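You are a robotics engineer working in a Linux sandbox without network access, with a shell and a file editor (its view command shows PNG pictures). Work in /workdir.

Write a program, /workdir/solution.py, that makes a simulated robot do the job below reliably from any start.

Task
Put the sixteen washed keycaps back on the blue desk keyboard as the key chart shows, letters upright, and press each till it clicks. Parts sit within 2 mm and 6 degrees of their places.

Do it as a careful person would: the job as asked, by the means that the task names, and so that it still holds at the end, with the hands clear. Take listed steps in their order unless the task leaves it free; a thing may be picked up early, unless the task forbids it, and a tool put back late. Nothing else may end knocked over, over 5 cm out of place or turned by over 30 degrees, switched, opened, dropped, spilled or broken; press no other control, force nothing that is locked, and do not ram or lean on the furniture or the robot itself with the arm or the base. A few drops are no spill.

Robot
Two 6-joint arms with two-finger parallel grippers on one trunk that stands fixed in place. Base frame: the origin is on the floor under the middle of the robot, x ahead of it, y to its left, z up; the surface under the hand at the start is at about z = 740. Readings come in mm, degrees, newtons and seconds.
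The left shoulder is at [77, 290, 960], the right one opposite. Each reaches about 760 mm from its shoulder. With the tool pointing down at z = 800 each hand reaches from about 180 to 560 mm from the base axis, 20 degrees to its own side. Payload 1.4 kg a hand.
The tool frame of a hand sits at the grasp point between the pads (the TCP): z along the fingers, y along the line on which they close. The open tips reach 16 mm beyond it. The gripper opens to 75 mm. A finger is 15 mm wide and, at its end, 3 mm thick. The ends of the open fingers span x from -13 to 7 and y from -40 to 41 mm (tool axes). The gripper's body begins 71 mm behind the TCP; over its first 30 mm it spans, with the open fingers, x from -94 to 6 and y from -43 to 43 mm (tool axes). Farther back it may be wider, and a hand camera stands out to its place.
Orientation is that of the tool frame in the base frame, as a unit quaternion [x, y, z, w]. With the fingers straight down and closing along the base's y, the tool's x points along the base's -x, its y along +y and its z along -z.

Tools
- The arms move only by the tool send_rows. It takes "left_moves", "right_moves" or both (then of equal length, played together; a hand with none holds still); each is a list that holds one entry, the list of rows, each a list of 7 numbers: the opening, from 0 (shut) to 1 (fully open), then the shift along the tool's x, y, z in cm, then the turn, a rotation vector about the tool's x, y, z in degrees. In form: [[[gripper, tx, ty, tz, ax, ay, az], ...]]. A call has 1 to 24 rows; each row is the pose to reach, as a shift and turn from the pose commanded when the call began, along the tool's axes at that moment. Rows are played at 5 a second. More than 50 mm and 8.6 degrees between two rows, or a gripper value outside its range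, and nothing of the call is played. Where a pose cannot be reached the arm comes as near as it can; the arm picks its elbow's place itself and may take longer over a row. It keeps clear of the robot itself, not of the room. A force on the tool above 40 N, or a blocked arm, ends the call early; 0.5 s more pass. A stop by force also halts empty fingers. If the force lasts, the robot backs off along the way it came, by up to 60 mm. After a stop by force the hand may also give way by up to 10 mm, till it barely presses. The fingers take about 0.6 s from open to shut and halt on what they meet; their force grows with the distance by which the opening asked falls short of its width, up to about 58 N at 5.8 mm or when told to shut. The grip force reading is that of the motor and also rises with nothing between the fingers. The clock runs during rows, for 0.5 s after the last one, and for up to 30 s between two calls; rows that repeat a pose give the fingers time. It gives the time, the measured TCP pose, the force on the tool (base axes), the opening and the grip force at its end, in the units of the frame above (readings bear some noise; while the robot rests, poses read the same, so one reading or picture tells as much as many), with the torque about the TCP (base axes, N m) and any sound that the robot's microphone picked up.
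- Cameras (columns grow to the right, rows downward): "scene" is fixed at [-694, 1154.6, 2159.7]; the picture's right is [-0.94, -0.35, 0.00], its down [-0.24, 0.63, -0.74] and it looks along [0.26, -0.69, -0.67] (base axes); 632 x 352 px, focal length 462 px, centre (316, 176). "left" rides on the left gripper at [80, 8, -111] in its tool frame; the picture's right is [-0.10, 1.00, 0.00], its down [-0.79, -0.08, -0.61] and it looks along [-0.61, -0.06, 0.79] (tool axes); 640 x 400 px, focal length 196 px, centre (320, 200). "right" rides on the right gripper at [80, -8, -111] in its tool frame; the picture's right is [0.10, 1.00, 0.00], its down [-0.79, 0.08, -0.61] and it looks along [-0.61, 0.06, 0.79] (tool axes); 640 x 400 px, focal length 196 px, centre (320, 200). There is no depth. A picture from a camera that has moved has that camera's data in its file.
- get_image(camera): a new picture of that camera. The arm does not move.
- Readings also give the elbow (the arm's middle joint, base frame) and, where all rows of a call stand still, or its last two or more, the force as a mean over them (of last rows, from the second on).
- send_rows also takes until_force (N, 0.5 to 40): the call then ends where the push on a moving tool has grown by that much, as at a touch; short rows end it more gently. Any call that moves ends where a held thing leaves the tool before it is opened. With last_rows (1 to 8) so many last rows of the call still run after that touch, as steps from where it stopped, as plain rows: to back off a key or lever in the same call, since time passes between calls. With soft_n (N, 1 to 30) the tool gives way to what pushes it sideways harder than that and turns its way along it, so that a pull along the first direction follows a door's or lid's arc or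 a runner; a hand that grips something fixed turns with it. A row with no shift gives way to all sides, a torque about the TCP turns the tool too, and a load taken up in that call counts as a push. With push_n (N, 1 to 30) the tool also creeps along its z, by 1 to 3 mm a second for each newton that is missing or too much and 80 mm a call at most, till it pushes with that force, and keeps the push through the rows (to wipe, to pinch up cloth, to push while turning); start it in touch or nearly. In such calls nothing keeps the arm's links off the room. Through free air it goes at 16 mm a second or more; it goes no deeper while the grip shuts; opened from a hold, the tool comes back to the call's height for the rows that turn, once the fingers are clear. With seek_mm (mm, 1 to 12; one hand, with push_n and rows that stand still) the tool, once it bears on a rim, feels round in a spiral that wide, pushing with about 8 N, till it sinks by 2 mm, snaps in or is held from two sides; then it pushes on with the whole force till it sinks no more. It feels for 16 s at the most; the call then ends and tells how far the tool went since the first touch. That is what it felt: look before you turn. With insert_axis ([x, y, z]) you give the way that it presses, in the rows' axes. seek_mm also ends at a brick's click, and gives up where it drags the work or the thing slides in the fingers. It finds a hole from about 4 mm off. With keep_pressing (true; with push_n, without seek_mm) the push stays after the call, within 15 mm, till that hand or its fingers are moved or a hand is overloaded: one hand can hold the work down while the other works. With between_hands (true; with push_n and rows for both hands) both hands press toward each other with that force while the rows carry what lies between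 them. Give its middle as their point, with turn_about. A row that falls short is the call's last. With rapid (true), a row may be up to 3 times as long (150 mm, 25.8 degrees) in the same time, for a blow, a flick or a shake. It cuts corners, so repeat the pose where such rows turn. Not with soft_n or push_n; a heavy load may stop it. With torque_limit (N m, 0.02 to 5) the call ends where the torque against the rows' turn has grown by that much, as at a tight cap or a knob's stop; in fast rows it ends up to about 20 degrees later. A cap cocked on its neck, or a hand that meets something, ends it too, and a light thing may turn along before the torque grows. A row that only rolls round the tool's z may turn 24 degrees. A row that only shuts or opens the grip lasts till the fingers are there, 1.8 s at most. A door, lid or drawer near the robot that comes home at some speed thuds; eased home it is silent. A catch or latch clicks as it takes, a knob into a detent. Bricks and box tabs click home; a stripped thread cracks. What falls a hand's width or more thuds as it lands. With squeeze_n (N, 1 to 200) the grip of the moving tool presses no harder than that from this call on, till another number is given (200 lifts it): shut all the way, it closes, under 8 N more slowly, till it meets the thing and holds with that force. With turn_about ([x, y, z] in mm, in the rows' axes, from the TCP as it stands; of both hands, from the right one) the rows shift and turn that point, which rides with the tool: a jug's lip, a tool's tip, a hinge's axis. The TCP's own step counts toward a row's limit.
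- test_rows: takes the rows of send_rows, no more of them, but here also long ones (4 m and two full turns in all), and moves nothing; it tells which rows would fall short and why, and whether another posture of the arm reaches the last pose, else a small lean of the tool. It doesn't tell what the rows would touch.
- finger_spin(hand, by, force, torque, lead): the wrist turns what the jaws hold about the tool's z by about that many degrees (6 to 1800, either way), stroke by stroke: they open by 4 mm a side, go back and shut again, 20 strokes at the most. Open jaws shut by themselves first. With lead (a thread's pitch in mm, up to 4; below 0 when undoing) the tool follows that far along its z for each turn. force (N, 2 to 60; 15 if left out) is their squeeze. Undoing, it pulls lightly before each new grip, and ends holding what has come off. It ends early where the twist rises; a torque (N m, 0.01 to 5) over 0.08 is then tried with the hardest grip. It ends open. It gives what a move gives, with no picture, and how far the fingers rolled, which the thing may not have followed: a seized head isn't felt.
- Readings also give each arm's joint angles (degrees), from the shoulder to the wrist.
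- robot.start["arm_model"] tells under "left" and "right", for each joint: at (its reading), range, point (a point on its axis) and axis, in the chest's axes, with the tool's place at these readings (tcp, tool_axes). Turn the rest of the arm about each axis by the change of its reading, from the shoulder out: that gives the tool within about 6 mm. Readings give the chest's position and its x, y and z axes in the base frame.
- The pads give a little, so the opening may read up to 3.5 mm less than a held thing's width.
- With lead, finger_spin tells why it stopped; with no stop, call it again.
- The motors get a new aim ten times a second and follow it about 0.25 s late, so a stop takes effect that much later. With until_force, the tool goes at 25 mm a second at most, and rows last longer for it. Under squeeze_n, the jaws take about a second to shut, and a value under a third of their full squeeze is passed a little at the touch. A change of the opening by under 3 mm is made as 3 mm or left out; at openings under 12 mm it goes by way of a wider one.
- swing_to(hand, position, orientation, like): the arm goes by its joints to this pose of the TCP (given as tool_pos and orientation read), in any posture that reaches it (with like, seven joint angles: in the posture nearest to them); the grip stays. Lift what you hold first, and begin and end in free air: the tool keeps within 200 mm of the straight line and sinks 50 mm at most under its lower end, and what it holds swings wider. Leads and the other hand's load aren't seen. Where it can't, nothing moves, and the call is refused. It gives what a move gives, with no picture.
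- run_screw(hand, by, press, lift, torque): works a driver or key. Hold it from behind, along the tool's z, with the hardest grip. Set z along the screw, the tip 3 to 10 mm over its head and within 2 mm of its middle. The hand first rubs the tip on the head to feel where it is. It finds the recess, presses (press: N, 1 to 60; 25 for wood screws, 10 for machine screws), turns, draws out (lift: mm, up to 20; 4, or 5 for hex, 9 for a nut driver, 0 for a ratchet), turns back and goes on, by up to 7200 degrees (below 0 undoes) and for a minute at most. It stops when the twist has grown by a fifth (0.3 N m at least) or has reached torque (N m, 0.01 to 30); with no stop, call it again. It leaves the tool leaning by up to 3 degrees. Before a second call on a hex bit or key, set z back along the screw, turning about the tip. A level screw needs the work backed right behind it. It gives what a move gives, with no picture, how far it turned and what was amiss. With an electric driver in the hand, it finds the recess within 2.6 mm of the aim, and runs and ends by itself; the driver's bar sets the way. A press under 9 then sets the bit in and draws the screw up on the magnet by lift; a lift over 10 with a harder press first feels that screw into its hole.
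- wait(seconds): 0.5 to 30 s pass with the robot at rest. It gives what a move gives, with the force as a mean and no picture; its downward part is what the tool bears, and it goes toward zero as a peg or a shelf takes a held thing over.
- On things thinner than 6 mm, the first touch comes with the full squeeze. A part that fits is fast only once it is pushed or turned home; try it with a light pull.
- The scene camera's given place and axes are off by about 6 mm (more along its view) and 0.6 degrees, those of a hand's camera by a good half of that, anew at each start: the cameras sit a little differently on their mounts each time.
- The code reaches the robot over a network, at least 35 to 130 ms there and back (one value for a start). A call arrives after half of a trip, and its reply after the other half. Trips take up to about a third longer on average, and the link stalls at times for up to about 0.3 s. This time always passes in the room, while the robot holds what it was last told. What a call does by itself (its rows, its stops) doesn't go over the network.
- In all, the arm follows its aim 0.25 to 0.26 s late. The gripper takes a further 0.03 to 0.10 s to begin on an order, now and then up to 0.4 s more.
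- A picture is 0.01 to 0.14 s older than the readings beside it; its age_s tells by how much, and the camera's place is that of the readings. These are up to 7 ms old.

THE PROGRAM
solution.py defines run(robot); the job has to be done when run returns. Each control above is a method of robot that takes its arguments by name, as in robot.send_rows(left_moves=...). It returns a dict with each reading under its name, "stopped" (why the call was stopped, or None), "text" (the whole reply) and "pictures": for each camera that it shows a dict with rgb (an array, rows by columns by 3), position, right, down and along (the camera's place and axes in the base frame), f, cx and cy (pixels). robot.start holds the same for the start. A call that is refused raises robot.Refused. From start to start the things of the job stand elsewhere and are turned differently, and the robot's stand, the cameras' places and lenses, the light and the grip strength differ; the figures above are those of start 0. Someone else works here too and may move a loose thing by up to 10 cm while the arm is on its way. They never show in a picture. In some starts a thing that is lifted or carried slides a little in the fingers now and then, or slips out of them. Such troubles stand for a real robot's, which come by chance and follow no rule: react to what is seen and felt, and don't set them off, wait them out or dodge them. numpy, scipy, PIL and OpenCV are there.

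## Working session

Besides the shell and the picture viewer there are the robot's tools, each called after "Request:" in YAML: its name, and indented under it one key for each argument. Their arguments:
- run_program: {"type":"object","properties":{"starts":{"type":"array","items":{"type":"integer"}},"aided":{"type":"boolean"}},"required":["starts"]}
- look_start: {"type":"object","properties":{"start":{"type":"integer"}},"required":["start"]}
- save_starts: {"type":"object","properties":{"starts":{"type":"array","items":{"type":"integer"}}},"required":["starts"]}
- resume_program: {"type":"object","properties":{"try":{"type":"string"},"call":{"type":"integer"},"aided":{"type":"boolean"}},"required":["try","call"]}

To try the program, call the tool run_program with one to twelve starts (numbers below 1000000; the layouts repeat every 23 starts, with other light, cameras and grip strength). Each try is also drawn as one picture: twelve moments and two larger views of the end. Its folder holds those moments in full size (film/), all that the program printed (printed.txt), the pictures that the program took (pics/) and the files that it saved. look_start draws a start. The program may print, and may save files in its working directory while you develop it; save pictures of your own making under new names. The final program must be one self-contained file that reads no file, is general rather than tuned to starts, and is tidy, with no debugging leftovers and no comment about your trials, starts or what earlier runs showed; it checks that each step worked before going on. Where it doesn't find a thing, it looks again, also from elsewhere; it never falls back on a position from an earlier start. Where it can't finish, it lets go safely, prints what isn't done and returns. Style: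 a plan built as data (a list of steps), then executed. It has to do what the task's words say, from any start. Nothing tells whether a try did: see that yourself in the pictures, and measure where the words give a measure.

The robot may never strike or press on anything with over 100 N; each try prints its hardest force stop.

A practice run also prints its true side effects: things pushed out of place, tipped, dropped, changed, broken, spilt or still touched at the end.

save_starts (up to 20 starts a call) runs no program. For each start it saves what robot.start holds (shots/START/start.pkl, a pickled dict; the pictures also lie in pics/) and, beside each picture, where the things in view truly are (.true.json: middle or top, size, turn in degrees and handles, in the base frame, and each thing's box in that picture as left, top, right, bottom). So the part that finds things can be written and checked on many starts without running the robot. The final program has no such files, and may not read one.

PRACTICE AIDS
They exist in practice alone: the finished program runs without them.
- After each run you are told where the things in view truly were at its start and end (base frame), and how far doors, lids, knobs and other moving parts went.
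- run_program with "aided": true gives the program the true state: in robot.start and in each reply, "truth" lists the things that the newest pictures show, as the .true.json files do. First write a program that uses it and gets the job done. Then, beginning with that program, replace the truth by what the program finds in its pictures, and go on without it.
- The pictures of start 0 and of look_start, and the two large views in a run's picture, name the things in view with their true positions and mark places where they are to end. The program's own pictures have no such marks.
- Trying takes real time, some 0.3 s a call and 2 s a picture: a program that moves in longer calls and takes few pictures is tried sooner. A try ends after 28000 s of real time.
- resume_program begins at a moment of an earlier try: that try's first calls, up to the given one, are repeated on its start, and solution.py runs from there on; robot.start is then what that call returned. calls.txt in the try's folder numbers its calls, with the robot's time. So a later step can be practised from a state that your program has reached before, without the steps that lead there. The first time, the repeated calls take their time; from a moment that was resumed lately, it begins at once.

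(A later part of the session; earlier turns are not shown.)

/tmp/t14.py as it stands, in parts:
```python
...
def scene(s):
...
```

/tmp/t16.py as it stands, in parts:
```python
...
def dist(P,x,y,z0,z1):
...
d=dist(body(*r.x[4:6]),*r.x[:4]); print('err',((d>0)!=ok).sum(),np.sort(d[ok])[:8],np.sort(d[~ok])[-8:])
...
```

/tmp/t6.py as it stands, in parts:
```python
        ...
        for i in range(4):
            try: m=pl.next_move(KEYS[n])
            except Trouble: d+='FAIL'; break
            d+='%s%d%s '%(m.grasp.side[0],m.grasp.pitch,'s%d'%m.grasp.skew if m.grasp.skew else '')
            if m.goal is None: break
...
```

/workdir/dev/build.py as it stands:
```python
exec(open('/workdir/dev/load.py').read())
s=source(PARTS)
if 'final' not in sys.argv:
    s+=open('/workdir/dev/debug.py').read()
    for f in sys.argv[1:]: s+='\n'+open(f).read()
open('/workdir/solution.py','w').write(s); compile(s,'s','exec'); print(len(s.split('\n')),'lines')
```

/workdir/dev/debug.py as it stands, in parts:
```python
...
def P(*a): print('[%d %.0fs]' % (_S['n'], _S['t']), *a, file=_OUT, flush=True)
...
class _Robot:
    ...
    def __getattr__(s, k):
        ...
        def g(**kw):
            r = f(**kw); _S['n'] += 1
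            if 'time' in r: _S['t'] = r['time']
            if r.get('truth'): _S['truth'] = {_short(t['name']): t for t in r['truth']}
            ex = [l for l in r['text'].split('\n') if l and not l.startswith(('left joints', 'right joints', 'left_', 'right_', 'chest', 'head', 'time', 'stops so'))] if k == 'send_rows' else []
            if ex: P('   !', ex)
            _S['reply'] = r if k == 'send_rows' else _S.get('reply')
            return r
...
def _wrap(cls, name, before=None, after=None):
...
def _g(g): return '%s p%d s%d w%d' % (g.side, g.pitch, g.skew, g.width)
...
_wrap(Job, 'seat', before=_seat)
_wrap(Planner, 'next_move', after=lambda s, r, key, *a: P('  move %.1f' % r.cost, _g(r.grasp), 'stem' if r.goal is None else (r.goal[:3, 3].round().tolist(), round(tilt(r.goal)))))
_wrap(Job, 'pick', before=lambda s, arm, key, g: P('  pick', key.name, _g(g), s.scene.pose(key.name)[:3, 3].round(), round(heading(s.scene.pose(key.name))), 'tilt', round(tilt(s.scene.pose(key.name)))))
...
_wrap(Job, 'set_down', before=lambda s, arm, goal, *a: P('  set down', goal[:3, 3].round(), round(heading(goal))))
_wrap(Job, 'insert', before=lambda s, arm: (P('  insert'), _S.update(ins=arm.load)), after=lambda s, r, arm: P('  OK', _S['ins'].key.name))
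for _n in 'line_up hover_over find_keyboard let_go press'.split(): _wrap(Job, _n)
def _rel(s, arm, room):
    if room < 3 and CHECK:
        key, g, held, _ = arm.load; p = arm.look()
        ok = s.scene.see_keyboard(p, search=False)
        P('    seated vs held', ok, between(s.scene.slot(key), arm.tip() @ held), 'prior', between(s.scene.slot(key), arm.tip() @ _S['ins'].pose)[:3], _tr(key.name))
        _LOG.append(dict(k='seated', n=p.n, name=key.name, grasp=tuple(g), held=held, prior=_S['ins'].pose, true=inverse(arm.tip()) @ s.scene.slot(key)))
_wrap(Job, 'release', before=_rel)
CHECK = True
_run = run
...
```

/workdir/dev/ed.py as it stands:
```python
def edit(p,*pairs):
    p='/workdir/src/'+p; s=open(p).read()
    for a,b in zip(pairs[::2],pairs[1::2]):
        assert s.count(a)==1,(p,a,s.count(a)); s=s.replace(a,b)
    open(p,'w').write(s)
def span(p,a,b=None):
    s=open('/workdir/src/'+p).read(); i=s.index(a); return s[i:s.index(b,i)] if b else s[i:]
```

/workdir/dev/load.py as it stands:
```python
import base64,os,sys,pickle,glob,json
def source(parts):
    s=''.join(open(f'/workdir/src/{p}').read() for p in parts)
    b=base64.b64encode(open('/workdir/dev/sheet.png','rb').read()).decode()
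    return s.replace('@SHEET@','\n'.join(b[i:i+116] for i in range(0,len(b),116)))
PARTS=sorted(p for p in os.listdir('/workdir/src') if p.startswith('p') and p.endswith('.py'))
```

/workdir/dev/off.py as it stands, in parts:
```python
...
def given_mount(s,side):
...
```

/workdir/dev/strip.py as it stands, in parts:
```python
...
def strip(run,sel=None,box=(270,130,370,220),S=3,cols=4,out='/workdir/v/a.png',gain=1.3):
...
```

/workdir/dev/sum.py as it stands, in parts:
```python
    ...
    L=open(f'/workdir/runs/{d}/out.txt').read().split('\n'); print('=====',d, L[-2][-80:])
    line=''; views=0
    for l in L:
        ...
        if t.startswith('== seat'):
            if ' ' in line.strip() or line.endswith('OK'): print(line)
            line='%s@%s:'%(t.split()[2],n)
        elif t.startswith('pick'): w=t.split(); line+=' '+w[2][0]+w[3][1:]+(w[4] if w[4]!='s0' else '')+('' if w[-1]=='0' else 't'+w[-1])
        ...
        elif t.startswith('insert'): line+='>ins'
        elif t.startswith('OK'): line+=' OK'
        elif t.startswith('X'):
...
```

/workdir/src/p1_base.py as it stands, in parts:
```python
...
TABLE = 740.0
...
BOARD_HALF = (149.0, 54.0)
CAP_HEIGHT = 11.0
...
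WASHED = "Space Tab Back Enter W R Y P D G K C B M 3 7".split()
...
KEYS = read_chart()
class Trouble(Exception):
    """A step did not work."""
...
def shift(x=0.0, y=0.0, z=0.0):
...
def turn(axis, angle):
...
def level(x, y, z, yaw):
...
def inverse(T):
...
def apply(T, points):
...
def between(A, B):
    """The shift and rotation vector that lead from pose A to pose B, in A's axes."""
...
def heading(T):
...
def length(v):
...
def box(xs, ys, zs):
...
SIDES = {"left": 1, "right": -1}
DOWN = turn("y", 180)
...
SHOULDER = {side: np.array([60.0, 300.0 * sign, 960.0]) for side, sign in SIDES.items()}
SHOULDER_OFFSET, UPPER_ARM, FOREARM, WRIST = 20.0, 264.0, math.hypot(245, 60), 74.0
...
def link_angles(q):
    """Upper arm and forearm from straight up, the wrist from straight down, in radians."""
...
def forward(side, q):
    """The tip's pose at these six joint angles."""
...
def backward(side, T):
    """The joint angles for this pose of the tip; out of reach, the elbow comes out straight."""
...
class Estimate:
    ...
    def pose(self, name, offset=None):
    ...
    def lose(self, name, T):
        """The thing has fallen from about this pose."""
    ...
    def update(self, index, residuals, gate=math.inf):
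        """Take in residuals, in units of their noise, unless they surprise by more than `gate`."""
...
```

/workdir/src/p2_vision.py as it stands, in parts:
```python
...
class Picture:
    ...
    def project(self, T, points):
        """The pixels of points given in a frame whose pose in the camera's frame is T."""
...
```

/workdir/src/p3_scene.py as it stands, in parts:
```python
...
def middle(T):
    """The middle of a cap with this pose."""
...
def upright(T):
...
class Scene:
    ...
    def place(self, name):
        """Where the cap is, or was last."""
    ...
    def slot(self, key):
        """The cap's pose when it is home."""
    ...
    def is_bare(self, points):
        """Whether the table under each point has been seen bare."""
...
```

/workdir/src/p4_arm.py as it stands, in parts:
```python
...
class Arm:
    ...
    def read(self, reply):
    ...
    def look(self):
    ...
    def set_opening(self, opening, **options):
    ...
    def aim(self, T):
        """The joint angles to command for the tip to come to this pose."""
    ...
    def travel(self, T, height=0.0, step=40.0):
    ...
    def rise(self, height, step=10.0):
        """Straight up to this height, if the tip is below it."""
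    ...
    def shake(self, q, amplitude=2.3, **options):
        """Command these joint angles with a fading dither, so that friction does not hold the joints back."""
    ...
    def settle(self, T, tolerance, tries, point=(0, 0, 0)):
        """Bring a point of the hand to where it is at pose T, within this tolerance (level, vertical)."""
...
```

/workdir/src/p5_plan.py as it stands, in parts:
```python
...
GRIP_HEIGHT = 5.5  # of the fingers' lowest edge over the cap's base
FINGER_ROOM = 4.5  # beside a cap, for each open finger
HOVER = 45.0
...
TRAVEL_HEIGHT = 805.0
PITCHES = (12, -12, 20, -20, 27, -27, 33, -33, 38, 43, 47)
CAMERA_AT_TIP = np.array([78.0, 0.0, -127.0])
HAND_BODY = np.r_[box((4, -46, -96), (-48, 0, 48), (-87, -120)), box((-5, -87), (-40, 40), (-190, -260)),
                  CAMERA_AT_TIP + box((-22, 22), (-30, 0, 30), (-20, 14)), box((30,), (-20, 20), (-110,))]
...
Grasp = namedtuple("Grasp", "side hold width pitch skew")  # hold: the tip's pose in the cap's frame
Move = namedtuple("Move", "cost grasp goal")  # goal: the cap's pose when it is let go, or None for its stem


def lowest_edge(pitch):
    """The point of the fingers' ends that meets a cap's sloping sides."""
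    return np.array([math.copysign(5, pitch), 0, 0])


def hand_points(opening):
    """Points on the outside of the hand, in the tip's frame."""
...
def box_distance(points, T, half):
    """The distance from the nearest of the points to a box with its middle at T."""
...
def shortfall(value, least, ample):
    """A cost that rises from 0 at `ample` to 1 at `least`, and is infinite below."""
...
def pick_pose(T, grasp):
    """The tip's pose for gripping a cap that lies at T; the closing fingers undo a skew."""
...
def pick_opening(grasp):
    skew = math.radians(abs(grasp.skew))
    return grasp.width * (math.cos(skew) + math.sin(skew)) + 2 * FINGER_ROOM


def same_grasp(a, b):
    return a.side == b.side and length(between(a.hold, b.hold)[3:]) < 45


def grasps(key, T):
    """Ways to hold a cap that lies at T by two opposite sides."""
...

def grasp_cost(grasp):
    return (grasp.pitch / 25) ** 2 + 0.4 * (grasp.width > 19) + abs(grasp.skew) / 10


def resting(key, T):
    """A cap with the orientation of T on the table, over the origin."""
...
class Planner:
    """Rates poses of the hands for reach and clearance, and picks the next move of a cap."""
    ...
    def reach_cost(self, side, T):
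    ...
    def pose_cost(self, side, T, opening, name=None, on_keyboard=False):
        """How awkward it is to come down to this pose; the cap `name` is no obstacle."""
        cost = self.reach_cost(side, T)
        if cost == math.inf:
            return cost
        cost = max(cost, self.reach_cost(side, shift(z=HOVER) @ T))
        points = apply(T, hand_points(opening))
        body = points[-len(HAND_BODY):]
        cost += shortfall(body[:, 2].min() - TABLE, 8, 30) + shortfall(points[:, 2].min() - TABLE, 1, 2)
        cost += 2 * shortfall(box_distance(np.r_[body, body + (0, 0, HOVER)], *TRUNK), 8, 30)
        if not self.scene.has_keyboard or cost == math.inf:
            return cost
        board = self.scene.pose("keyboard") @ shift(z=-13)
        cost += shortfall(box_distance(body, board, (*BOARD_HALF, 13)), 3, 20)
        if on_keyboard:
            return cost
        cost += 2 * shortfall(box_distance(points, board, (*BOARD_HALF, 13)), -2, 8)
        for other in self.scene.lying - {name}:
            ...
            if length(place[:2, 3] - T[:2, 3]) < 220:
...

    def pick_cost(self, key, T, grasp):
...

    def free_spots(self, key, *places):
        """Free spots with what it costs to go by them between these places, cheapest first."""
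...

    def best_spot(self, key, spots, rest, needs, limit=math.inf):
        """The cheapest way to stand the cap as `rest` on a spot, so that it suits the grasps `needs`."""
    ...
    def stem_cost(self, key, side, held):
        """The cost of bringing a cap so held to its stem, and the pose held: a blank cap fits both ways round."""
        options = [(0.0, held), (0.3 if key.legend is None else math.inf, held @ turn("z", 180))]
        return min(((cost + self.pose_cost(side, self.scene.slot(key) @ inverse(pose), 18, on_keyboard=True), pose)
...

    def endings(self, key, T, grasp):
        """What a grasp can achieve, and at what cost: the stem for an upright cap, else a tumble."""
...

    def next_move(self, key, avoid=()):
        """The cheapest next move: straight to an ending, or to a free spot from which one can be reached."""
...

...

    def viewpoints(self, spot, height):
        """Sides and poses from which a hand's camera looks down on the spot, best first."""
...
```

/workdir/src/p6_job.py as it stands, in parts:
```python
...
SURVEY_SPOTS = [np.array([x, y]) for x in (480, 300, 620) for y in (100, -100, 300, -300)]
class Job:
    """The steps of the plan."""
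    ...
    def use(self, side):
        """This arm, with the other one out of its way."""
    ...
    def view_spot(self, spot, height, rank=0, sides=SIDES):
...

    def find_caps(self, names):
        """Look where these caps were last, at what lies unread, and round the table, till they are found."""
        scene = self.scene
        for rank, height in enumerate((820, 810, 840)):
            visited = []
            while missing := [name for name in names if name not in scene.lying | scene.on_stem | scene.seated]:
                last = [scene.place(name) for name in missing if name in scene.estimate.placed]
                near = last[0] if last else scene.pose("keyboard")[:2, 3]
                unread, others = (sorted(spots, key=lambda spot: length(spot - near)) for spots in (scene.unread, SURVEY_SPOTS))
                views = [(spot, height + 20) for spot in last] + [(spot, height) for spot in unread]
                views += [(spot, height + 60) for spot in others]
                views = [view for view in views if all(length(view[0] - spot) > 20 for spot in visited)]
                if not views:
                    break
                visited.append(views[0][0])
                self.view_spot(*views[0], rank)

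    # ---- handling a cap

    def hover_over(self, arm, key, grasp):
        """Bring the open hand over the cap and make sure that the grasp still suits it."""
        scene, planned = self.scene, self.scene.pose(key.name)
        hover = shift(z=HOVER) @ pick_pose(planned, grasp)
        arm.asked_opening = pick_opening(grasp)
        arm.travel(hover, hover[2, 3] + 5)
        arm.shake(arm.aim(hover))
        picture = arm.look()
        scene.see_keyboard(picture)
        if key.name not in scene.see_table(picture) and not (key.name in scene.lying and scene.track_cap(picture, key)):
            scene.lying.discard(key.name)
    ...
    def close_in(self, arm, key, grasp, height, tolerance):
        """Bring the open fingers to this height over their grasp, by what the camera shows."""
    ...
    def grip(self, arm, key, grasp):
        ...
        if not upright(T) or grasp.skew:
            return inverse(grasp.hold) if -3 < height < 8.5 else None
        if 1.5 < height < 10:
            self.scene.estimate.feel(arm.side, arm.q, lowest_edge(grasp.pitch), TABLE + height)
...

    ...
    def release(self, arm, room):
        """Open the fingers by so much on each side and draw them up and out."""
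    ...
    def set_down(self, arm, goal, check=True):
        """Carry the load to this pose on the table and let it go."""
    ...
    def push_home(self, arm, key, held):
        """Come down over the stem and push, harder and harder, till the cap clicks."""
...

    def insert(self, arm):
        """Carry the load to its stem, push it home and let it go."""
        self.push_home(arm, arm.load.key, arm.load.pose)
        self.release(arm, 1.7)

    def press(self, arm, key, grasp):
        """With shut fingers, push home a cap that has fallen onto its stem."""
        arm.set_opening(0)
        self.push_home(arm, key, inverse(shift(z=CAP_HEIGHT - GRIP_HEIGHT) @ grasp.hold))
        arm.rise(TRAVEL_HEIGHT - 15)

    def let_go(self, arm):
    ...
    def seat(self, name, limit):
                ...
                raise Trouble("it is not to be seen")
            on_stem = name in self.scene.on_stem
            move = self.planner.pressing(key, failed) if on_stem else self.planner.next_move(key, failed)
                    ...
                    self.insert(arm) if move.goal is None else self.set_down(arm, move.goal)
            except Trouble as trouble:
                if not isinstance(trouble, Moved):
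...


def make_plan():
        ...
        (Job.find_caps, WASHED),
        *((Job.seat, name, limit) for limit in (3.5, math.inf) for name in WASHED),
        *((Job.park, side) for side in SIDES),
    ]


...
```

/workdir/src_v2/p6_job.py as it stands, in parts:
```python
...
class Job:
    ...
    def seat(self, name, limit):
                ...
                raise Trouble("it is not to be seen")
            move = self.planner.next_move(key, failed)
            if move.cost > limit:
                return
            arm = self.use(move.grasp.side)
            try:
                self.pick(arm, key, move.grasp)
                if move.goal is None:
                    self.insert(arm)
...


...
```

View /workdir/v/a.png

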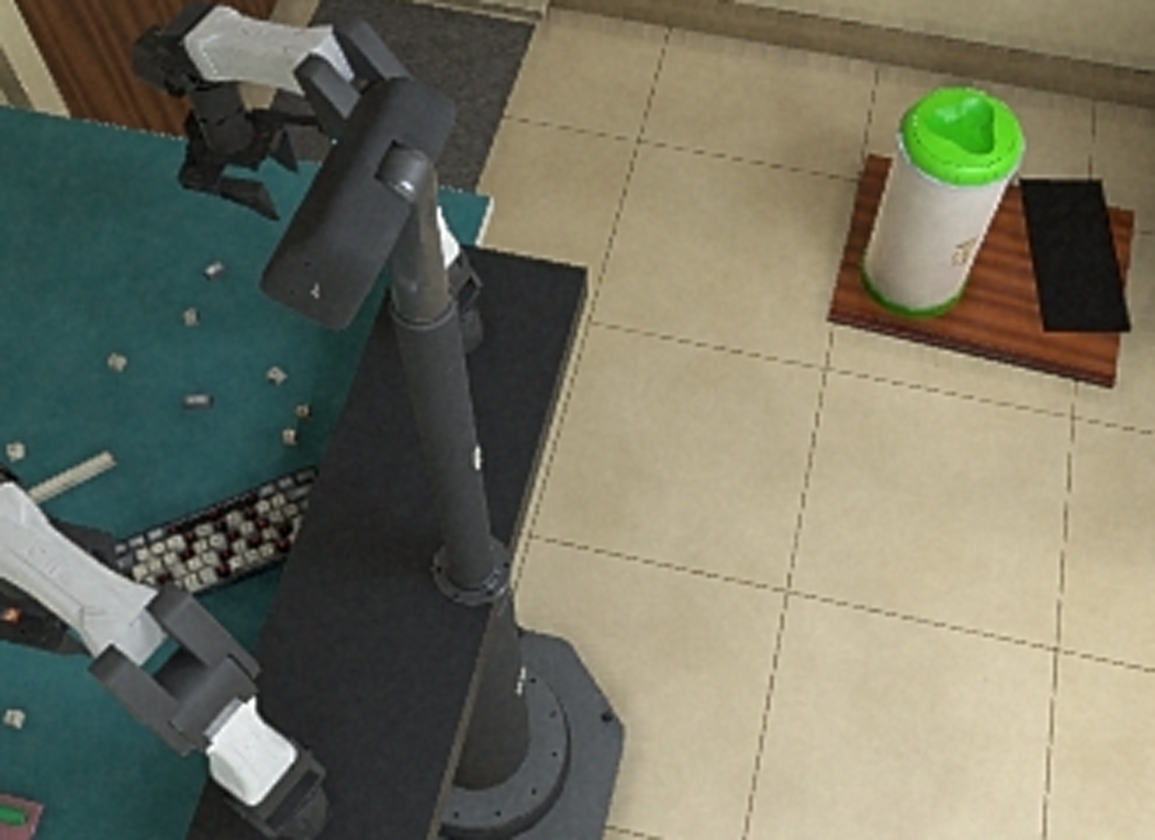

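```bash
cd /workdir && cat > /tmp/t17.py <<'E'
exec(open('/tmp/t16.py').read().split('def body')[0])
Q=np.array([backward('left',T) for T in Ts])
def link(q):
    u,f,w=link_angles(q); a=np.array([20+264*math.sin(u),264*math.cos(u)]); b=a+FOREARM*np.array([math.sin(f),math.cos(f)]); c=b-74*np.array([math.sin(w),math.cos(w)])
    return apply(level(*SHOULDER['left'],-q[0]),[(p[0],0,p[1]) for p in (b,c)])
LK=np.array([link(q) for q in Q])
def dw(W,x,y,z0,z1):
    o=np.abs(W-(0,0,(z0+z1)/2))-(x,y,(z1-z0)/2); return (np.linalg.norm(np.maximum(o,0),axis=2)+np.minimum(o.max(2),0)).min(1)
def parts(v):
    pl=v[:4]; hx,hy,z0,z1,r,cx,cz,rc,rw,cy=v[4:]
    g=dist(np.r_[box((-46+hx,-46,-46-hx),(-hy,0,hy),np.linspace(-z0,-z1,3))],*pl)
    m=dist(np.array([(-46,0,z) for z in np.linspace(-120,-184,5)]),*pl)-r
    c=dist(np.array([(cx,y,cz) for y in (-cy,cy)]),*pl)-rc
    return np.c_[g,m,c,dw(LK,*pl)-rw]
def loss(v): d=parts(v).min(1); return np.logaddexp(0,-d/2*(2*ok-1)).sum()
r=differential_evolution(loss,[(100,170),(300,450),(780,900),(880,960),(25,70),(30,70),(60,100),(100,150),(20,60),(20,110),(-170,-90),(-30,40),(20,60),(0,30)],seed=int(sys.argv[1]),maxiter=250,popsize=8,tol=1e-4); print(r.x,r.fun)
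p=parts(r.x); d=p.min(1); print('err',((d>0)!=ok).sum(),np.sort(d[ok])[:5],np.sort(d[~ok])[-5:],np.bincount(p.argmin(1)[~ok]))
E
python3 /tmp/t17.py 1 > /tmp/o1 & python3 /tmp/t17.py 2 > /tmp/o2; wait; cat /tmp/o1 /tmp/o2
```

```text
[ 152.15  447.26  781.28  880.     70.     30.     61.6   115.4    55.27   43.17 -170.     31.59   52.47    9.19] 55.081612168530725
err 18 [-7.66 -6.85 -5.81 -3.39 -2.04] [ 1.71  2.03  3.81 18.08 20.55] [151 134  18]
[ 152.19  447.78  788.16  880.     70.     30.     61.61  115.37   55.24   42.99 -169.95   31.44   43.12    9.48] 55.08522901678201
err 18 [-7.69 -6.88 -5.84 -3.38 -2.07] [ 1.68  2.    3.81 18.05 20.52] [144 141  18]
```

```bash
cd /workdir && cat > /tmp/t18.py <<'E'
__name__='x'; exec(open('/tmp/t14.py').read())
sc,L=scene(4); pl=Planner(sc); key=KEYS['Tab']; T=sc.slot(key)
def dw(W,x,y,z0,z1):
    o=np.abs(W-(0,0,(z0+z1)/2))-(x,y,(z1-z0)/2); return (np.linalg.norm(np.maximum(o,0),axis=1)+np.minimum(o.max(1),0)).min()
def robot(H):
    plate=(152,447,785,880)
    return min(dw(apply(H,box((24,-46,-116),(-30,0,30),(-62,-88,-115))),*plate),dw(apply(H,[(-46,0,z) for z in np.linspace(-120,-184,5)]),*plate)-55,dw(apply(H,[(43,0,-170)]),*plate)-31)
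PITCHES=(-40,-36,-33,-27,-20,-12,12,20)
for g in grasps(key,T):
    H=T@g.hold; r=pl.reach_cost(g.side,H)
    if r<9:
        b=apply(H,HAND_BODY); cam=b[-20:-2]
        print(g.side,g.pitch,round(heading(H@DOWN)),'reach %.1f'%r,'robot %.0f %.0f'%(robot(H),robot(shift(z=25)@H)),'body %.0f'%dw(b[:18],140,370,860,920),'cam %.0f %.0f'%(dw(cam,140,370,860,920),dw(cam+(0,0,25),140,370,860,920)),'board %.0f'%box_distance(b,sc.pose('keyboard')@shift(z=-13),(149,54,13)),'table %.0f'%(b[:,2].min()-740)) if robot(H)>-5 else 0
E
python3 /tmp/t18.py
```

```text
left -40 38 reach 0.0 robot 19 19 body 53 cam 11 23 board 3 table 29
left -36 38 reach 0.0 robot 16 16 body 47 cam 3 19 board 11 table 37
left -33 38 reach 0.0 robot 13 13 body 44 cam -3 17 board 18 table 44
left -27 38 reach 0.0 robot 7 7 body 36 cam -11 14 board 31 table 57
left -20 38 reach 0.0 robot 1 1 body 27 cam -17 3 board 45 table 71
left -20 -52 reach 0.3 robot -3 -3 body 18 cam -17 1 board 62 table 71
right -40 38 reach 0.2 robot 19 19 body 53 cam 11 23 board 3 table 29
right -36 38 reach 0.0 robot 16 16 body 47 cam 3 19 board 11 table 37
right -33 38 reach 0.0 robot 13 13 body 44 cam -3 17 board 18 table 44
right -27 38 reach 0.0 robot 7 7 body 36 cam -11 14 board 31 table 57
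right -20 38 reach 0.0 robot 1 1 body 27 cam -17 3 board 45 table 71
right -40 -52 reach 0.0 robot 11 11 body 39 cam 8 21 board 38 table 29
right -36 -52 reach 0.0 robot 8 8 body 35 cam 1 19 board 42 table 37
right -33 -52 reach 0.0 robot 6 6 body 31 cam -4 17 board 46 table 44
right -27 -52 reach 0.0 robot 2 2 body 25 cam -11 10 board 53 table 57
right -20 -52 reach 0.0 robot -3 -3 body 18 cam -17 1 board 62 table 71
```

```bash
cd /workdir && cat > dev/x6.py <<'E'
def _run(robot):
    job=Job(robot); L,R=job.arms['left'],job.arms['right']
    # the right camera looks at the left hand
    R.travel(shift(330,-90,930)@turn('z',90)@turn('y',180-50),950); R.shake(backward('right',R.command))
    for yaw in (90,0,-90):
        T=level(340,170,830,yaw)@DOWN; L.travel(T,900); L.shake(L.aim(T)); p=R.look()
        C=inverse(forward('right',R.q)@R.mount); im=np.ascontiguousarray(p.rgb[...,::-1].astype(np.uint8)); im=cv2.resize(np.clip(im*1.8,0,255).astype(np.uint8),None,fx=3,fy=3,interpolation=cv2.INTER_CUBIC)
        for u,v in (p.project(C@forward('left',L.q),hand_points(75))+0.5)*3: cv2.circle(im,(int(u),int(v)),2,(0,0,255),-1)
        cv2.imwrite('hand%d.png'%yaw,im)
    R.travel(shift(300,-420,950)@DOWN,950)
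    for x,z in ((330,800),(330,880)):
        T=shift(x,100,z)@turn('y',180+15); L.travel(T,900); L.shake(L.aim(T)); p=L.look()
        C=inverse(forward('left',L.q)@L.mount); im=np.ascontiguousarray(p.rgb[...,::-1].astype(np.uint8)); im=cv2.resize(np.clip(im*1.8,0,255).astype(np.uint8),None,fx=2,fy=2,interpolation=cv2.INTER_CUBIC)
        for u,v in (p.project(C,box((140,),range(-300,400,25),(860,920)))+0.5)*2: cv2.circle(im,(int(u),int(v)),2,(0,0,255),-1)
        cv2.imwrite('plate%d.png'%z,im)
E
sed -i 's/turn(.y.,180-50)/turn("y",180+40)/; s/shift(330,-90,930)@turn(.z.,90)/shift(330,-130,860)@turn("z",-90)/' dev/x6.py; python3 - <<'E'
exec(open('/workdir/dev/off.py').read())
T=shift(330,-130,860)@turn('z',-90)@turn('y',220); print(backward('right',T)); c=T@given_mount(4,'right'); print(c)
T=shift(330,100,800)@turn('y',195); print(T@given_mount(4,'left'))
E
```

```text
[  3.73  13.7  133.21  29.97  50.1   94.86]
[[   1.      0.07    0.06  322.53]
 [   0.07   -1.      0.04 -151.87]
 [   0.06   -0.04   -1.   1007.78]
 [   0.      0.      0.      1.  ]]
[[  0.1    0.92   0.38 287.29]
 [  1.    -0.08  -0.06 108.1 ]
 [ -0.02   0.39  -0.92 942.21]
 [  0.     0.     0.     1.  ]]
```

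```bash
cd /workdir && sed -i 's/shift(330,-130,860)@turn("z",-90)@turn("y",180+40),950/shift(300,-30,960)@turn("z",90)@turn("y",180-25),970/; s/level(340,170,830,yaw)/level(360,130,800,yaw)/; s/for yaw in (90,0,-90)/for yaw in (0,-60)/' dev/x6.py && python3 dev/build.py dev/x6.py
```

```text
1713 lines
```

Request:
run_program:
  starts: [4]

```text
start 4: the program ran to its end; ended at 39 s after 15 calls; force stops 0; side effects: none; picture: runs/022_start4/film.png
truly, at the start (base frame, mm): blue desk keyboard middle [289.0, 2.0, 753.0], turned 38.0 degrees; three keycap middle [301.0, -249.0, 745.0], turned 63.0 degrees; seven keycap middle [595.0, 0.0, 745.0], turned 105.0 degrees; back keycap middle [386.0, -188.0, 745.0], turned 16.0 degrees; tab keycap middle [437.0, -388.0, 745.0], turned 55.0 degrees; letter w keycap middle [513.0, -220.0, 745.0], turned -95.0 degrees; letter r keycap middle [576.0, 351.0, 745.0], turned 115.0 degrees; letter y keycap middle [514.0, 237.0, 745.0], turned 151.0 degrees; letter p keycap middle [252.0, -166.0, 745.0], turned -77.0 degrees; letter d keycap middle [490.0, 304.0, 745.0], turned -115.0 degrees; letter k keycap middle [246.0, -204.0, 745.0], turned -63.0 degrees; enter keycap middle [495.0, 137.0, 745.0], turned -103.0 degrees; letter c keycap middle [528.0, 46.0, 745.0], turned -103.0 degrees; letter b keycap middle [443.0, -309.0, 745.0], turned -151.0 degrees; letter m keycap middle [442.0, 256.0, 745.0], turned 94.0 degrees; space bar middle [504.0, -45.0, 745.0], turned -135.0 degrees
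truly, at the end (base frame, mm): blue desk keyboard middle [289.0, 2.0, 753.0], turned 38.0 degrees; three keycap middle [301.0, -249.0, 745.0], turned 63.0 degrees; seven keycap middle [595.0, 0.0, 745.0], turned 105.0 degrees; back keycap middle [386.0, -188.0, 745.0], turned 16.0 degrees; tab keycap middle [437.0, -388.0, 745.0], turned 55.0 degrees; letter w keycap middle [513.0, -220.0, 745.0], turned -95.0 degrees; letter r keycap middle [576.0, 351.0, 745.0], turned 115.0 degrees; letter y keycap middle [514.0, 237.0, 745.0], turned 151.0 degrees; letter p keycap middle [252.0, -166.0, 745.0], turned -77.0 degrees; letter d keycap middle [490.0, 304.0, 745.0], turned -115.0 degrees; letter k keycap middle [246.0, -204.0, 745.0], turned -63.0 degrees; enter keycap middle [495.0, 137.0, 745.0], turned -103.0 degrees; letter c keycap middle [528.0, 46.0, 745.0], turned -103.0 degrees; letter b keycap middle [443.0, -309.0, 745.0], turned -151.0 degrees; letter m keycap middle [442.0, 256.0, 745.0], turned 94.0 degrees; space bar middle [504.0, -45.0, 745.0], turned -135.0 degrees
```

```bash
cd /workdir/runs/022_start4 && cat out.txt | cut -c1-200; python3 - <<'E'
import cv2,numpy as np
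a=[cv2.imread(f)[100:800,560:1400] for f in ('hand0.png','hand-60.png')]; b=[cv2.resize(cv2.imread(f),(840,525)) for f in ('plate800.png','plate880.png')]
cv2.imwrite('/workdir/v/a.png',np.vstack([np.hstack(a),np.hstack(b)]))
E
```

```text
[15 39s] done real 23 missing ['Space', 'Tab', 'Back', 'Enter', 'W', 'R', 'Y', 'P', 'D', 'G', 'K', 'C', 'B', 'M', '3', '7']
```

View /workdir/v/a.png

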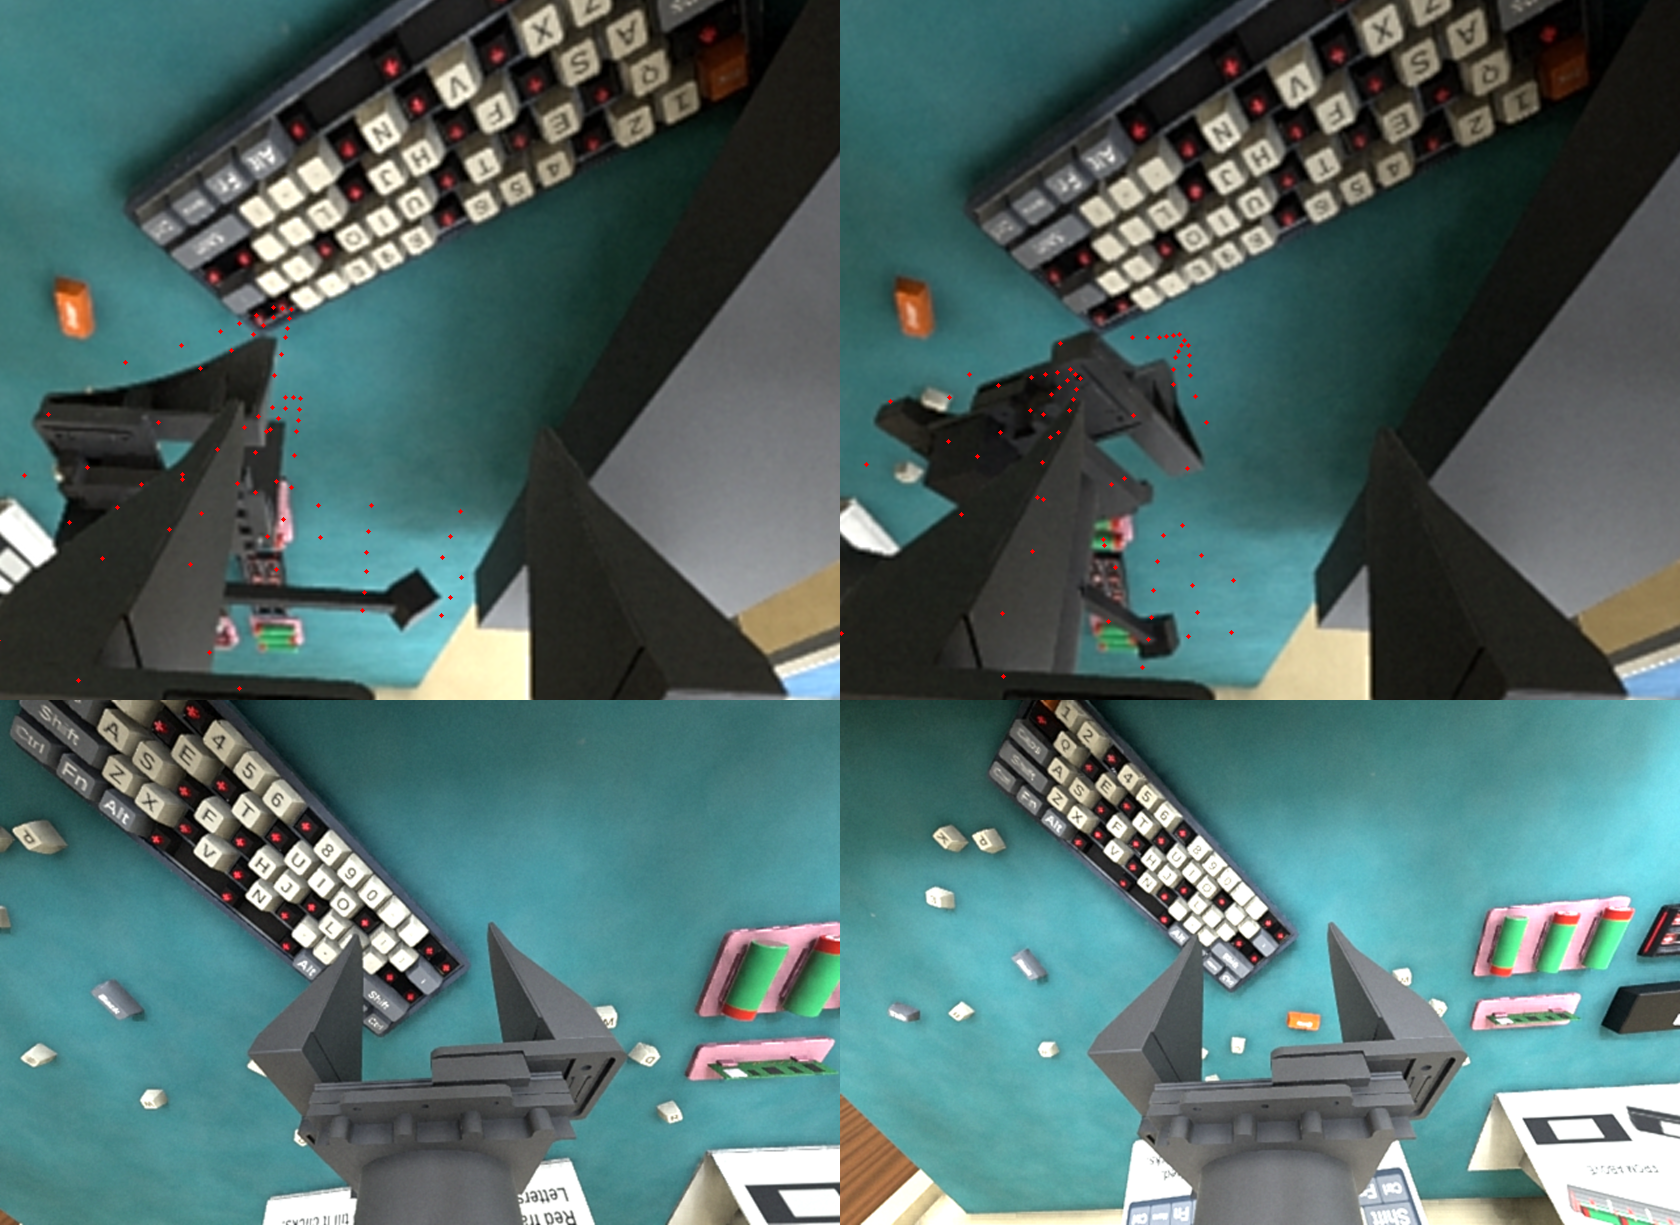

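```bash
cd /workdir && python3 - <<'E'
exec(open('/workdir/dev/ed.py').read())
edit('p5_plan.py',
span('p5_plan.py','CAMERA_AT_TIP =','\nGrasp ='),
'''GRIPPER_BODY = np.r_[box((4, -46, -96), (-48, 0, 48), (-87, -120)), box((-5, -87), (-40, 40), (-190, -260))]
CAMERA_BODY = apply(shift(78, 0, -127) @ turn("y", -37.5), box((-13, 13), (-21, 21), (0, -26)))
HAND_BODY = np.r_[GRIPPER_BODY, CAMERA_BODY]
TRUNK = (shift(0, 0, 890), (140, 450, 30))
''',
'''        cost += 2 * shortfall(box_distance(np.r_[body, body + (0, 0, HOVER)], *TRUNK), 8, 30)
''','''        for part, least in ((GRIPPER_BODY, 14), (CAMERA_BODY, 3)):
            cost += 2 * shortfall(min(box_distance(apply(T, part) + (0, 0, up), *TRUNK) for up in (0, HOVER)), least, least + 20)
''',
'''        options = [(0.0, held)''','''        if abs(held[1, 0]) > 0.7 and held[0, 2] > 0.49:  # the fingers' backs would lie on the next row of keys
            return math.inf, held
        options = [(0.0, held)''')
E
python3 - <<'E'
exec(open('/workdir/dev/off.py').read())
print(CAMERA_BODY)
for g in grasps(KEYS['W'],np.eye(4)):
    if g.side=='left' and g.pitch in(-33,27): h=inverse(g.hold); print(g.pitch,h[1,0].round(2),h[0,2].round(2))
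E
python3 dev/t6.py | grep -E "FAIL|s-?[12]|4[37]"
```

```text
[[  67.69  -21.   -134.91]
 [  83.51  -21.   -155.54]
 [  67.69   21.   -134.91]
 [  83.51   21.   -155.54]
 [  88.31  -21.   -119.09]
 [ 104.14  -21.   -139.71]
 [  88.31   21.   -119.09]
 [ 104.14   21.   -139.71]]
27 0.0 -0.45
-33 0.0 0.54
27 -1.0 -0.45
-33 -1.0 0.54
27 -0.0 -0.45
-33 -0.0 0.54
27 1.0 -0.45
-33 1.0 0.54
0 3s Tab:r12 l-12 | W:r12 l-12 | Y:l20 | D:l20 | G:l20 | C:l20 | M:r47 l-12
2 3s Tab:l20 r12 | W:r20 | Y:l20 | P:r20 | G:r27 | K:r43 r12 | C:l33 r12 | M:l20 | 3:r-20 | 7:l27
5 2s Space:l20 | Tab:l47 l12 | Back:r20 | W:l27 | P:r33 | G:l20 | C:l43s-14 l-12 | B:l27
6 4s Tab:r27 l12 | W:r-12 l12 | R:l43 l12 | Y:l33 l12 | P:r20 r12 | G:r27 | K:r12 l12 | M:l27 l12 | 3:r12 l-12 | 7:l-12 l-12
8 2s Tab:r43 l-12 | Enter:l33 | Y:l47 l12 | P:r20 | D:l43 l12 | K:r20 | C:l43s14 l12 | 3:l27
10 5s Tab:l12 r12 | Back:r33 | Enter:r20 r27 | W:l47 r12 | R:l12 r-12 | Y:r20 | D:l12 r-12 | G:r-20 | C:l12 r12 | 3:r27
13 3s Tab:r12 l-12 | W:r12 l-12 | R:l20 | P:l43 l12 | K:l38 l-12 | C:r20
16 2s Tab:l27 | Enter:l12 r12 | W:r43 | R:r43s14 r-12 | D:r20 | K:r27 r12 | B:r38 r-12 | M:l12 r-12 | 3:r27 | 7:FAIL
20 2s Space:FAIL | Tab:l27 l12 | Enter:r27 | W:r27 | R:l-27 l12 | C:r33 l12 | M:r20 | 3:r27
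22 2s Tab:l33 | Enter:r38 r-12 | W:r27 | Y:r27 l12 | P:r-33 r12 | K:r27 | C:r43 l12 | M:l12 l12
```

```bash
cd /workdir && python3 - <<'E'
exec(open('/workdir/dev/ed.py').read())
edit('p5_plan.py',
span('p5_plan.py','Move = namedtuple','\n\n\ndef lowest_edge'),
'''Move = namedtuple("Move", "cost action grasp goal")  # goal: the cap's pose on the table afterwards''',
'''    return grasp.width * (math.cos(skew) + math.sin(skew)) + 2 * FINGER_ROOM
''','''    return grasp.width and grasp.width * (math.cos(skew) + math.sin(skew)) + 2 * FINGER_ROOM
''',
'''def same_grasp(a, b):
    return a.side == b.side and length(between(a.hold, b.hold)[3:]) < 45
''','''def doubt(grasp, failed):
    """A cost for each grasp like this one that has failed."""
    return 2 * sum(grasp.side == other.side and length(between(grasp.hold, other.hold)[3:]) < 45 for other in failed)
''',
'''def grasp_cost(grasp):''','''def hooks(key, T, way):
    """Ways to set shut fingers behind a cap that lies at T, so as to draw it along this direction."""
    fingers = hand_points(0)[:-len(HAND_BODY)]
    for side, lean, roll in itertools.product(SIDES, (0, 20, 30, 38, 45), (0, -90, 90)):
        x, y, _ = middle(T) - SHOULDER[side]
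        hand = turn("z", math.degrees(math.atan2(y, x))) @ turn("y", -lean) @ turn("z", roll) @ DOWN
        hand[2, 3] = TABLE + 3 - apply(hand, fingers)[:, 2].min()
        for gap in range(12, 100, 3):
            pose = shift(*(middle(T)[:2] - gap * way)) @ hand
            if box_distance(apply(pose, fingers), T @ shift(z=CAP_HEIGHT / 2), (key.half, 9, 5.5)) > 5:
                yield Grasp(side, inverse(T) @ pose, 0, lean, 0)
                break


def grasp_cost(grasp):''',
span('p5_plan.py','    def next_move','    def viewpoints'),
'''    def direct(self, key, T, failed, spots):
        """The cheapest move that takes the cap straight to an ending."""
        moves = [(self.pick_cost(key, T, grasp) + doubt(grasp, failed) + cost, grasp, goal)
                 for grasp in grasps(key, T) for cost, goal in self.endings(key, T, grasp)]
        best = NO_MOVE
        for cost, grasp, goal in cheapest(moves, 6):
            if goal is not None:
                more, goal = self.best_spot(key, spots, goal, [grasp], best.cost - cost)
                cost += more
            if cost < best.cost:
                best = Move(cost, "insert" if goal is None else "carry", grasp, goal)
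        return best

    def relay(self, key, T, failed, spots, best):
        """A move to a free spot from which an ending can be reached, if that is cheaper than `best`."""
        skews = (0, -14, 14, -28, 28) if best.cost > 5 and key.half < 10 and abs(T[2, 2]) > 0.9 else (0,)
        picks = [(self.pick_cost(key, T, grasp) + doubt(grasp, failed) + grasp_cost(grasp) / 2, grasp)
                 for grasp in (grasp._replace(skew=skew) for grasp in grasps(key, T) for skew in skews)]
        ends = [(cost + doubt(grasp, failed), grasp) for grasp in grasps(key, T) for cost, _ in self.endings(key, T, grasp)]
        for (pick, now), (end, later) in itertools.product(cheapest(picks, 4), cheapest(ends, 4)):
            cost = pick + end + 2
            more, goal = self.best_spot(key, spots, resting(key, T), [later, now._replace(skew=0)], best.cost - cost)
            if cost + more < best.cost:
                best = Move(cost + more, "carry", now, goal)
        return best

    def drag(self, key, T, failed):
        """The cheapest move that draws the cap over the table to where it can be gripped."""
        options = []
        for angle, distance in itertools.product(np.radians(range(0, 360, 20)), (30, 50, 70)):
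            way = np.array([math.cos(angle), math.sin(angle)])
            goal = shift(*distance * way) @ T
            if self.is_way_free(key, T, goal):
                grip = min(self.pick_cost(key, goal, grasp) + grasp_cost(grasp) for grasp in grasps(key, goal))
                options.append((min(grip, 8 + min(length(goal[:2, 3] - p[:2]) for p in SHOULDER.values()) / 50), way, goal))
        moves = [(4 + grip + self.pick_cost(key, T, hook) + self.pick_cost(key, goal, hook) + grasp_cost(hook) / 2
                  + doubt(hook, failed), "drag", hook, goal)
                 for grip, way, goal in cheapest(options, 20) for hook in hooks(key, T, way)]
        return Move(*min(moves + [NO_MOVE], key=first))

    def next_move(self, key, failed):
        """The best next move of a cap that is not yet home, given the grasps that have failed."""
        if key.name in self.scene.on_stem:
            T = self.scene.slot(key)
            best = Move(*min(((self.endings(key, T, grasp)[0][0] + doubt(grasp, failed), "press", grasp, None)
                              for grasp in grasps(key, T)), key=first))
        else:
            T = self.scene.pose(key.name)
            spots = self.free_spots(key, T[:2, 3], self.scene.slot(key)[:2, 3])
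            best = self.relay(key, T, failed, spots, self.direct(key, T, failed, spots))
            if best.cost > 12:
                best = min(best, self.drag(key, T, failed), key=first)
        if best.cost == math.inf:
            raise Trouble("no hand can bring it to its stem")
        return best

''',
'''

def lowest_edge''','''NO_MOVE = Move(math.inf, None, None, None)


def lowest_edge''',
'''    def free_spots(self''','''    def is_way_free(self, key, T, goal):
        """Whether a cap can slide from pose T to the goal without meeting anything."""
        ring = box(np.linspace(-key.half, key.half, 7), (-9, 0, 9), (CAP_HEIGHT / 2,))
        swept = np.concatenate([apply(T + (goal - T) * share, ring) for share in np.linspace(0.25, 1, 6)])
        ahead = swept[np.abs(apply(inverse(T), swept)[:, :2] / (key.half + 16, 25)).max(1) > 1]
        return (box_distance(swept, self.scene.pose("keyboard") @ shift(z=-13), (*BOARD_HALF, 13)) > 0
                and self.scene.is_bare(ahead).sum() >= 0.8 * len(ahead)
                and all(box_distance(swept, self.scene.pose(other), (KEYS[other].half, 9, 11)) > 8
                        for other in self.scene.lying - {key.name}))

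    def free_spots(self''')
edit('p6_job.py',
span('p6_job.py','    def find_caps','    # ---- handling a cap'),
'''    def find_caps(self, names):
        """Look where these caps were last, at what lies unread, and round the table, till they are found."""
        scene = self.scene
        for rank, height in enumerate((820, 810, 840)):
            visited = []
            while missing := [name for name in names if name not in scene.lying | scene.on_stem | scene.seated]:
                last = [scene.place(name) for name in missing if name in scene.estimate.placed]
                near = last[0] if last else scene.pose("keyboard")[:2, 3]
                unread, others = (sorted(spots, key=lambda spot: length(spot - near)) for spots in (scene.unread, SURVEY_SPOTS))
                views = [(spot, height + 20) for spot in last] + [(spot, height) for spot in unread]
                views += [(spot, height + 60) for spot in others]
                reach = 250 if len(last) == len(missing) else math.inf
                views = [(spot, z) for spot, z in views
                         if length(spot - near) < reach and all(length(spot - other) > 20 for other in visited)]
                if not views:
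                    break
                visited.append(views[0][0])
                self.view_spot(*views[0], rank)

    def inspect(self):
        """Make sure that each cap that has clicked shows on its stem, with its legend upright."""
        scene = self.scene
        scene.on_stem -= scene.seated
        for rank, name in itertools.product(range(3), WASHED):
            if name in scene.seated - scene.on_stem:
                self.view_spot(scene.slot(KEYS[name])[:2, 3], 835, rank)
        scene.seated &= scene.on_stem

''',
'''            return inverse(grasp.hold) if -3 < height < 8.5 else None
''','''            return inverse(grasp.hold) if grasp.width - 4 < arm.opening < pick_opening(grasp) - 7.5 else None
''',
'''    def insert(self, arm):
        """Carry the load to its stem, push it home and let it go."""
        self.push_home(arm, arm.load.key, arm.load.pose)
        self.release(arm, 1.7)

    def press(self, arm, key, grasp):
        """With shut fingers, push home a cap that has fallen onto its stem."""
        arm.set_opening(0)
        self.push_home(arm, key, inverse(shift(z=CAP_HEIGHT - GRIP_HEIGHT) @ grasp.hold))
        arm.rise(TRAVEL_HEIGHT - 15)
''','''    # ---- the planner's moves

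    def insert(self, arm, key, move):
        """Take the cap to its stem, push it home and let it go."""
        self.pick(arm, key, move.grasp)
        self.push_home(arm, key, arm.load.pose)
        self.release(arm, 1.7)

    def carry(self, arm, key, move):
        """Take the cap to another place on the table."""
        self.pick(arm, key, move.grasp)
        self.set_down(arm, move.goal)

    def drag(self, arm, key, move):
        """With shut fingers behind it, draw the cap over the table."""
        way = (move.goal - self.scene.pose(key.name))[:2, 3]
        self.hover_over(arm, key, move.grasp)
        for height in (13, 0):
            self.close_in(arm, key, move.grasp, height, (2.0, 1.5))
        start = pick_pose(self.scene.pose(key.name), move.grasp)
        self.scene.lying.discard(key.name)
        self.scene.estimate.lose(key.name, move.goal)
        for distance in np.linspace(length(way) + 7, 0, 5, endpoint=False)[::-1]:
            arm.settle(shift(*way * distance / length(way)) @ start, (5, 2), 1)
        arm.rise(TRAVEL_HEIGHT - 15)

    def press(self, arm, key, move):
        """With shut fingers, push home a cap that has fallen onto its stem."""
        self.scene.on_stem.discard(key.name)
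        arm.set_opening(0)
        self.push_home(arm, key, inverse(shift(z=CAP_HEIGHT - GRIP_HEIGHT) @ move.grasp.hold))
        arm.rise(TRAVEL_HEIGHT - 15)
''',
span('p6_job.py','            on_stem = name in self.scene.on_stem','            except Trouble as trouble'),
'''            move = self.planner.next_move(key, failed)
            if move.cost > limit and move.action != "press":
                return
            arm = self.use(move.grasp.side)
            try:
                getattr(self, move.action)(arm, key, move)
''',
'''for name in WASHED),
''','''for name in WASHED),
        (Job.inspect,),
        *((Job.seat, name, math.inf) for name in WASHED),
''')
s=open('/workdir/src/p5_plan.py').read().replace('table afterwards\nNO_MOVE','table afterwards\nNO_MOVE').replace('afterwardsNO_MOVE','afterwards\nNO_MOVE'); open('/workdir/src/p5_plan.py','w').write(s)
s=open('/workdir/dev/debug.py').read()
s=s.replace("P('  move %.1f' % r.cost,","P('  move %.1f' % r.cost, r.action,")
s=s.replace("_wrap(Job, 'insert', before=lambda s, arm: (P('  insert'), _S.update(ins=arm.load)), after=lambda s, r, arm: P('  OK', _S['ins'].key.name))",
"_wrap(Job, 'push_home', before=lambda s, arm, key, held: (P('  insert' if arm.load else '  press'), _S.update(ins=arm.load)), after=lambda s, r, arm, key, held: P('  OK', key.name))\n_wrap(Job, 'drag', before=lambda s, arm, key, m: P('  drag', _g(m.grasp), s.scene.pose(key.name)[:2, 3].round(), m.goal[:2, 3].round()))\n_wrap(Job, 'sight_keyboard', before=lambda s, arm: P('  sight'))\n_wrap(Job, 'inspect', before=lambda s: P('== seat inspect'), after=lambda s, r: P('inspected', sorted(set(WASHED) - s.scene.seated)))\n_wrap(Arm, 'anchor', after=lambda s, r: P('    anchor', s.command_known))")
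s=s.replace("let_go press'","let_go press insert carry'").replace("if room < 3 and CHECK:","if room < 3 and CHECK and arm.load:").replace("CHECK = True","CHECK = False")
open('/workdir/dev/debug.py','w').write(s)
s=open('/workdir/dev/sum.py').read()
s=s.replace("        elif t.startswith('OK')","        elif t.startswith(('press','drag','sight')): line+='>'+t.split()[0]\n        elif t.startswith('OK')")
s=s.replace("if ' ' in line.strip() or line.endswith('OK'): print(line)","if re.fullmatch(r'\\w+@\\d+: [lr]-?\\d+(>put [lr]-?\\d+)?>ins OK',line): easy+=1\n            elif ' ' in line.strip(): print(line)").replace("line=''; views=0","line=''; views=0; easy=0").replace("    print(line)\n","    print(line,'| plain',easy)\n") if 'easy' not in s else s
open('/workdir/dev/sum.py','w').write(s)
s=open('/workdir/dev/t6.py').read().replace("next_move(KEYS[n])","next_move(KEYS[n],[])").replace("d+='%s%d%s '%(","d+=('DRAG%s'%(m.goal-sc.pose(n))[:2,3].round() if m.action=='drag' else '')+'%s%d%s '%(")
open('/workdir/dev/t6.py','w').write(s)
E
grep -n "NO_MOVE =" -B2 -A3 src/p5_plan.py; tail -3 dev/sum.py; python3 dev/t6.py | grep -E "FAIL|DRAG|^4 "
```

```text
16-Grasp = namedtuple("Grasp", "side hold width pitch skew")  # hold: the tip's pose in the cap's frame
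17-Move = namedtuple("Move", "cost action grasp goal")  # goal: the cap's pose on the table afterwards
18:NO_MOVE = Move(math.inf, None, None, None)
19-
20-
21-def lowest_edge(pitch):
                if a in s: s=b
            line+='(%s@%s)'%(s[:40],n) if s not in('mv','gone') else '(%s)'%s
    print(line,'| plain',easy)
4 2s Tab:r-33 | W:r-20 | C:l20 r-12 | 3:r-20 | 7:r38 l-12
16 3s Tab:l27 | Enter:l12 r12 | W:r43 | R:r43s14 r-12 | D:r20 | K:r27 r12 | B:r38 r-12 | M:l12 r-12 | 3:r27 | 7:DRAG[-54.  45.]r45 l43 r-12
20 3s Space:DRAG[-66. -24.]l20 l12 | Tab:l27 l12 | Enter:r27 | W:r27 | R:l-27 l12 | C:r33 l12 | M:r20 | 3:r27
```

```bash
cd /workdir && python3 - <<'E'
s=open('/workdir/dev/debug.py').read()
s=s.replace("            r = f(**kw); _S['n'] += 1\n","            if _S['n'] > MAXCALLS: raise RuntimeError('too many calls')\n            r = f(**kw); _S['n'] += 1\n").replace("CHECK = False","CHECK = False; MAXCALLS = 1400")
open('/workdir/dev/debug.py','w').write(s)
E
python3 dev/build.py; python3 -m pyflakes solution.py 2>/dev/null | head
```

```text
1781 lines
```

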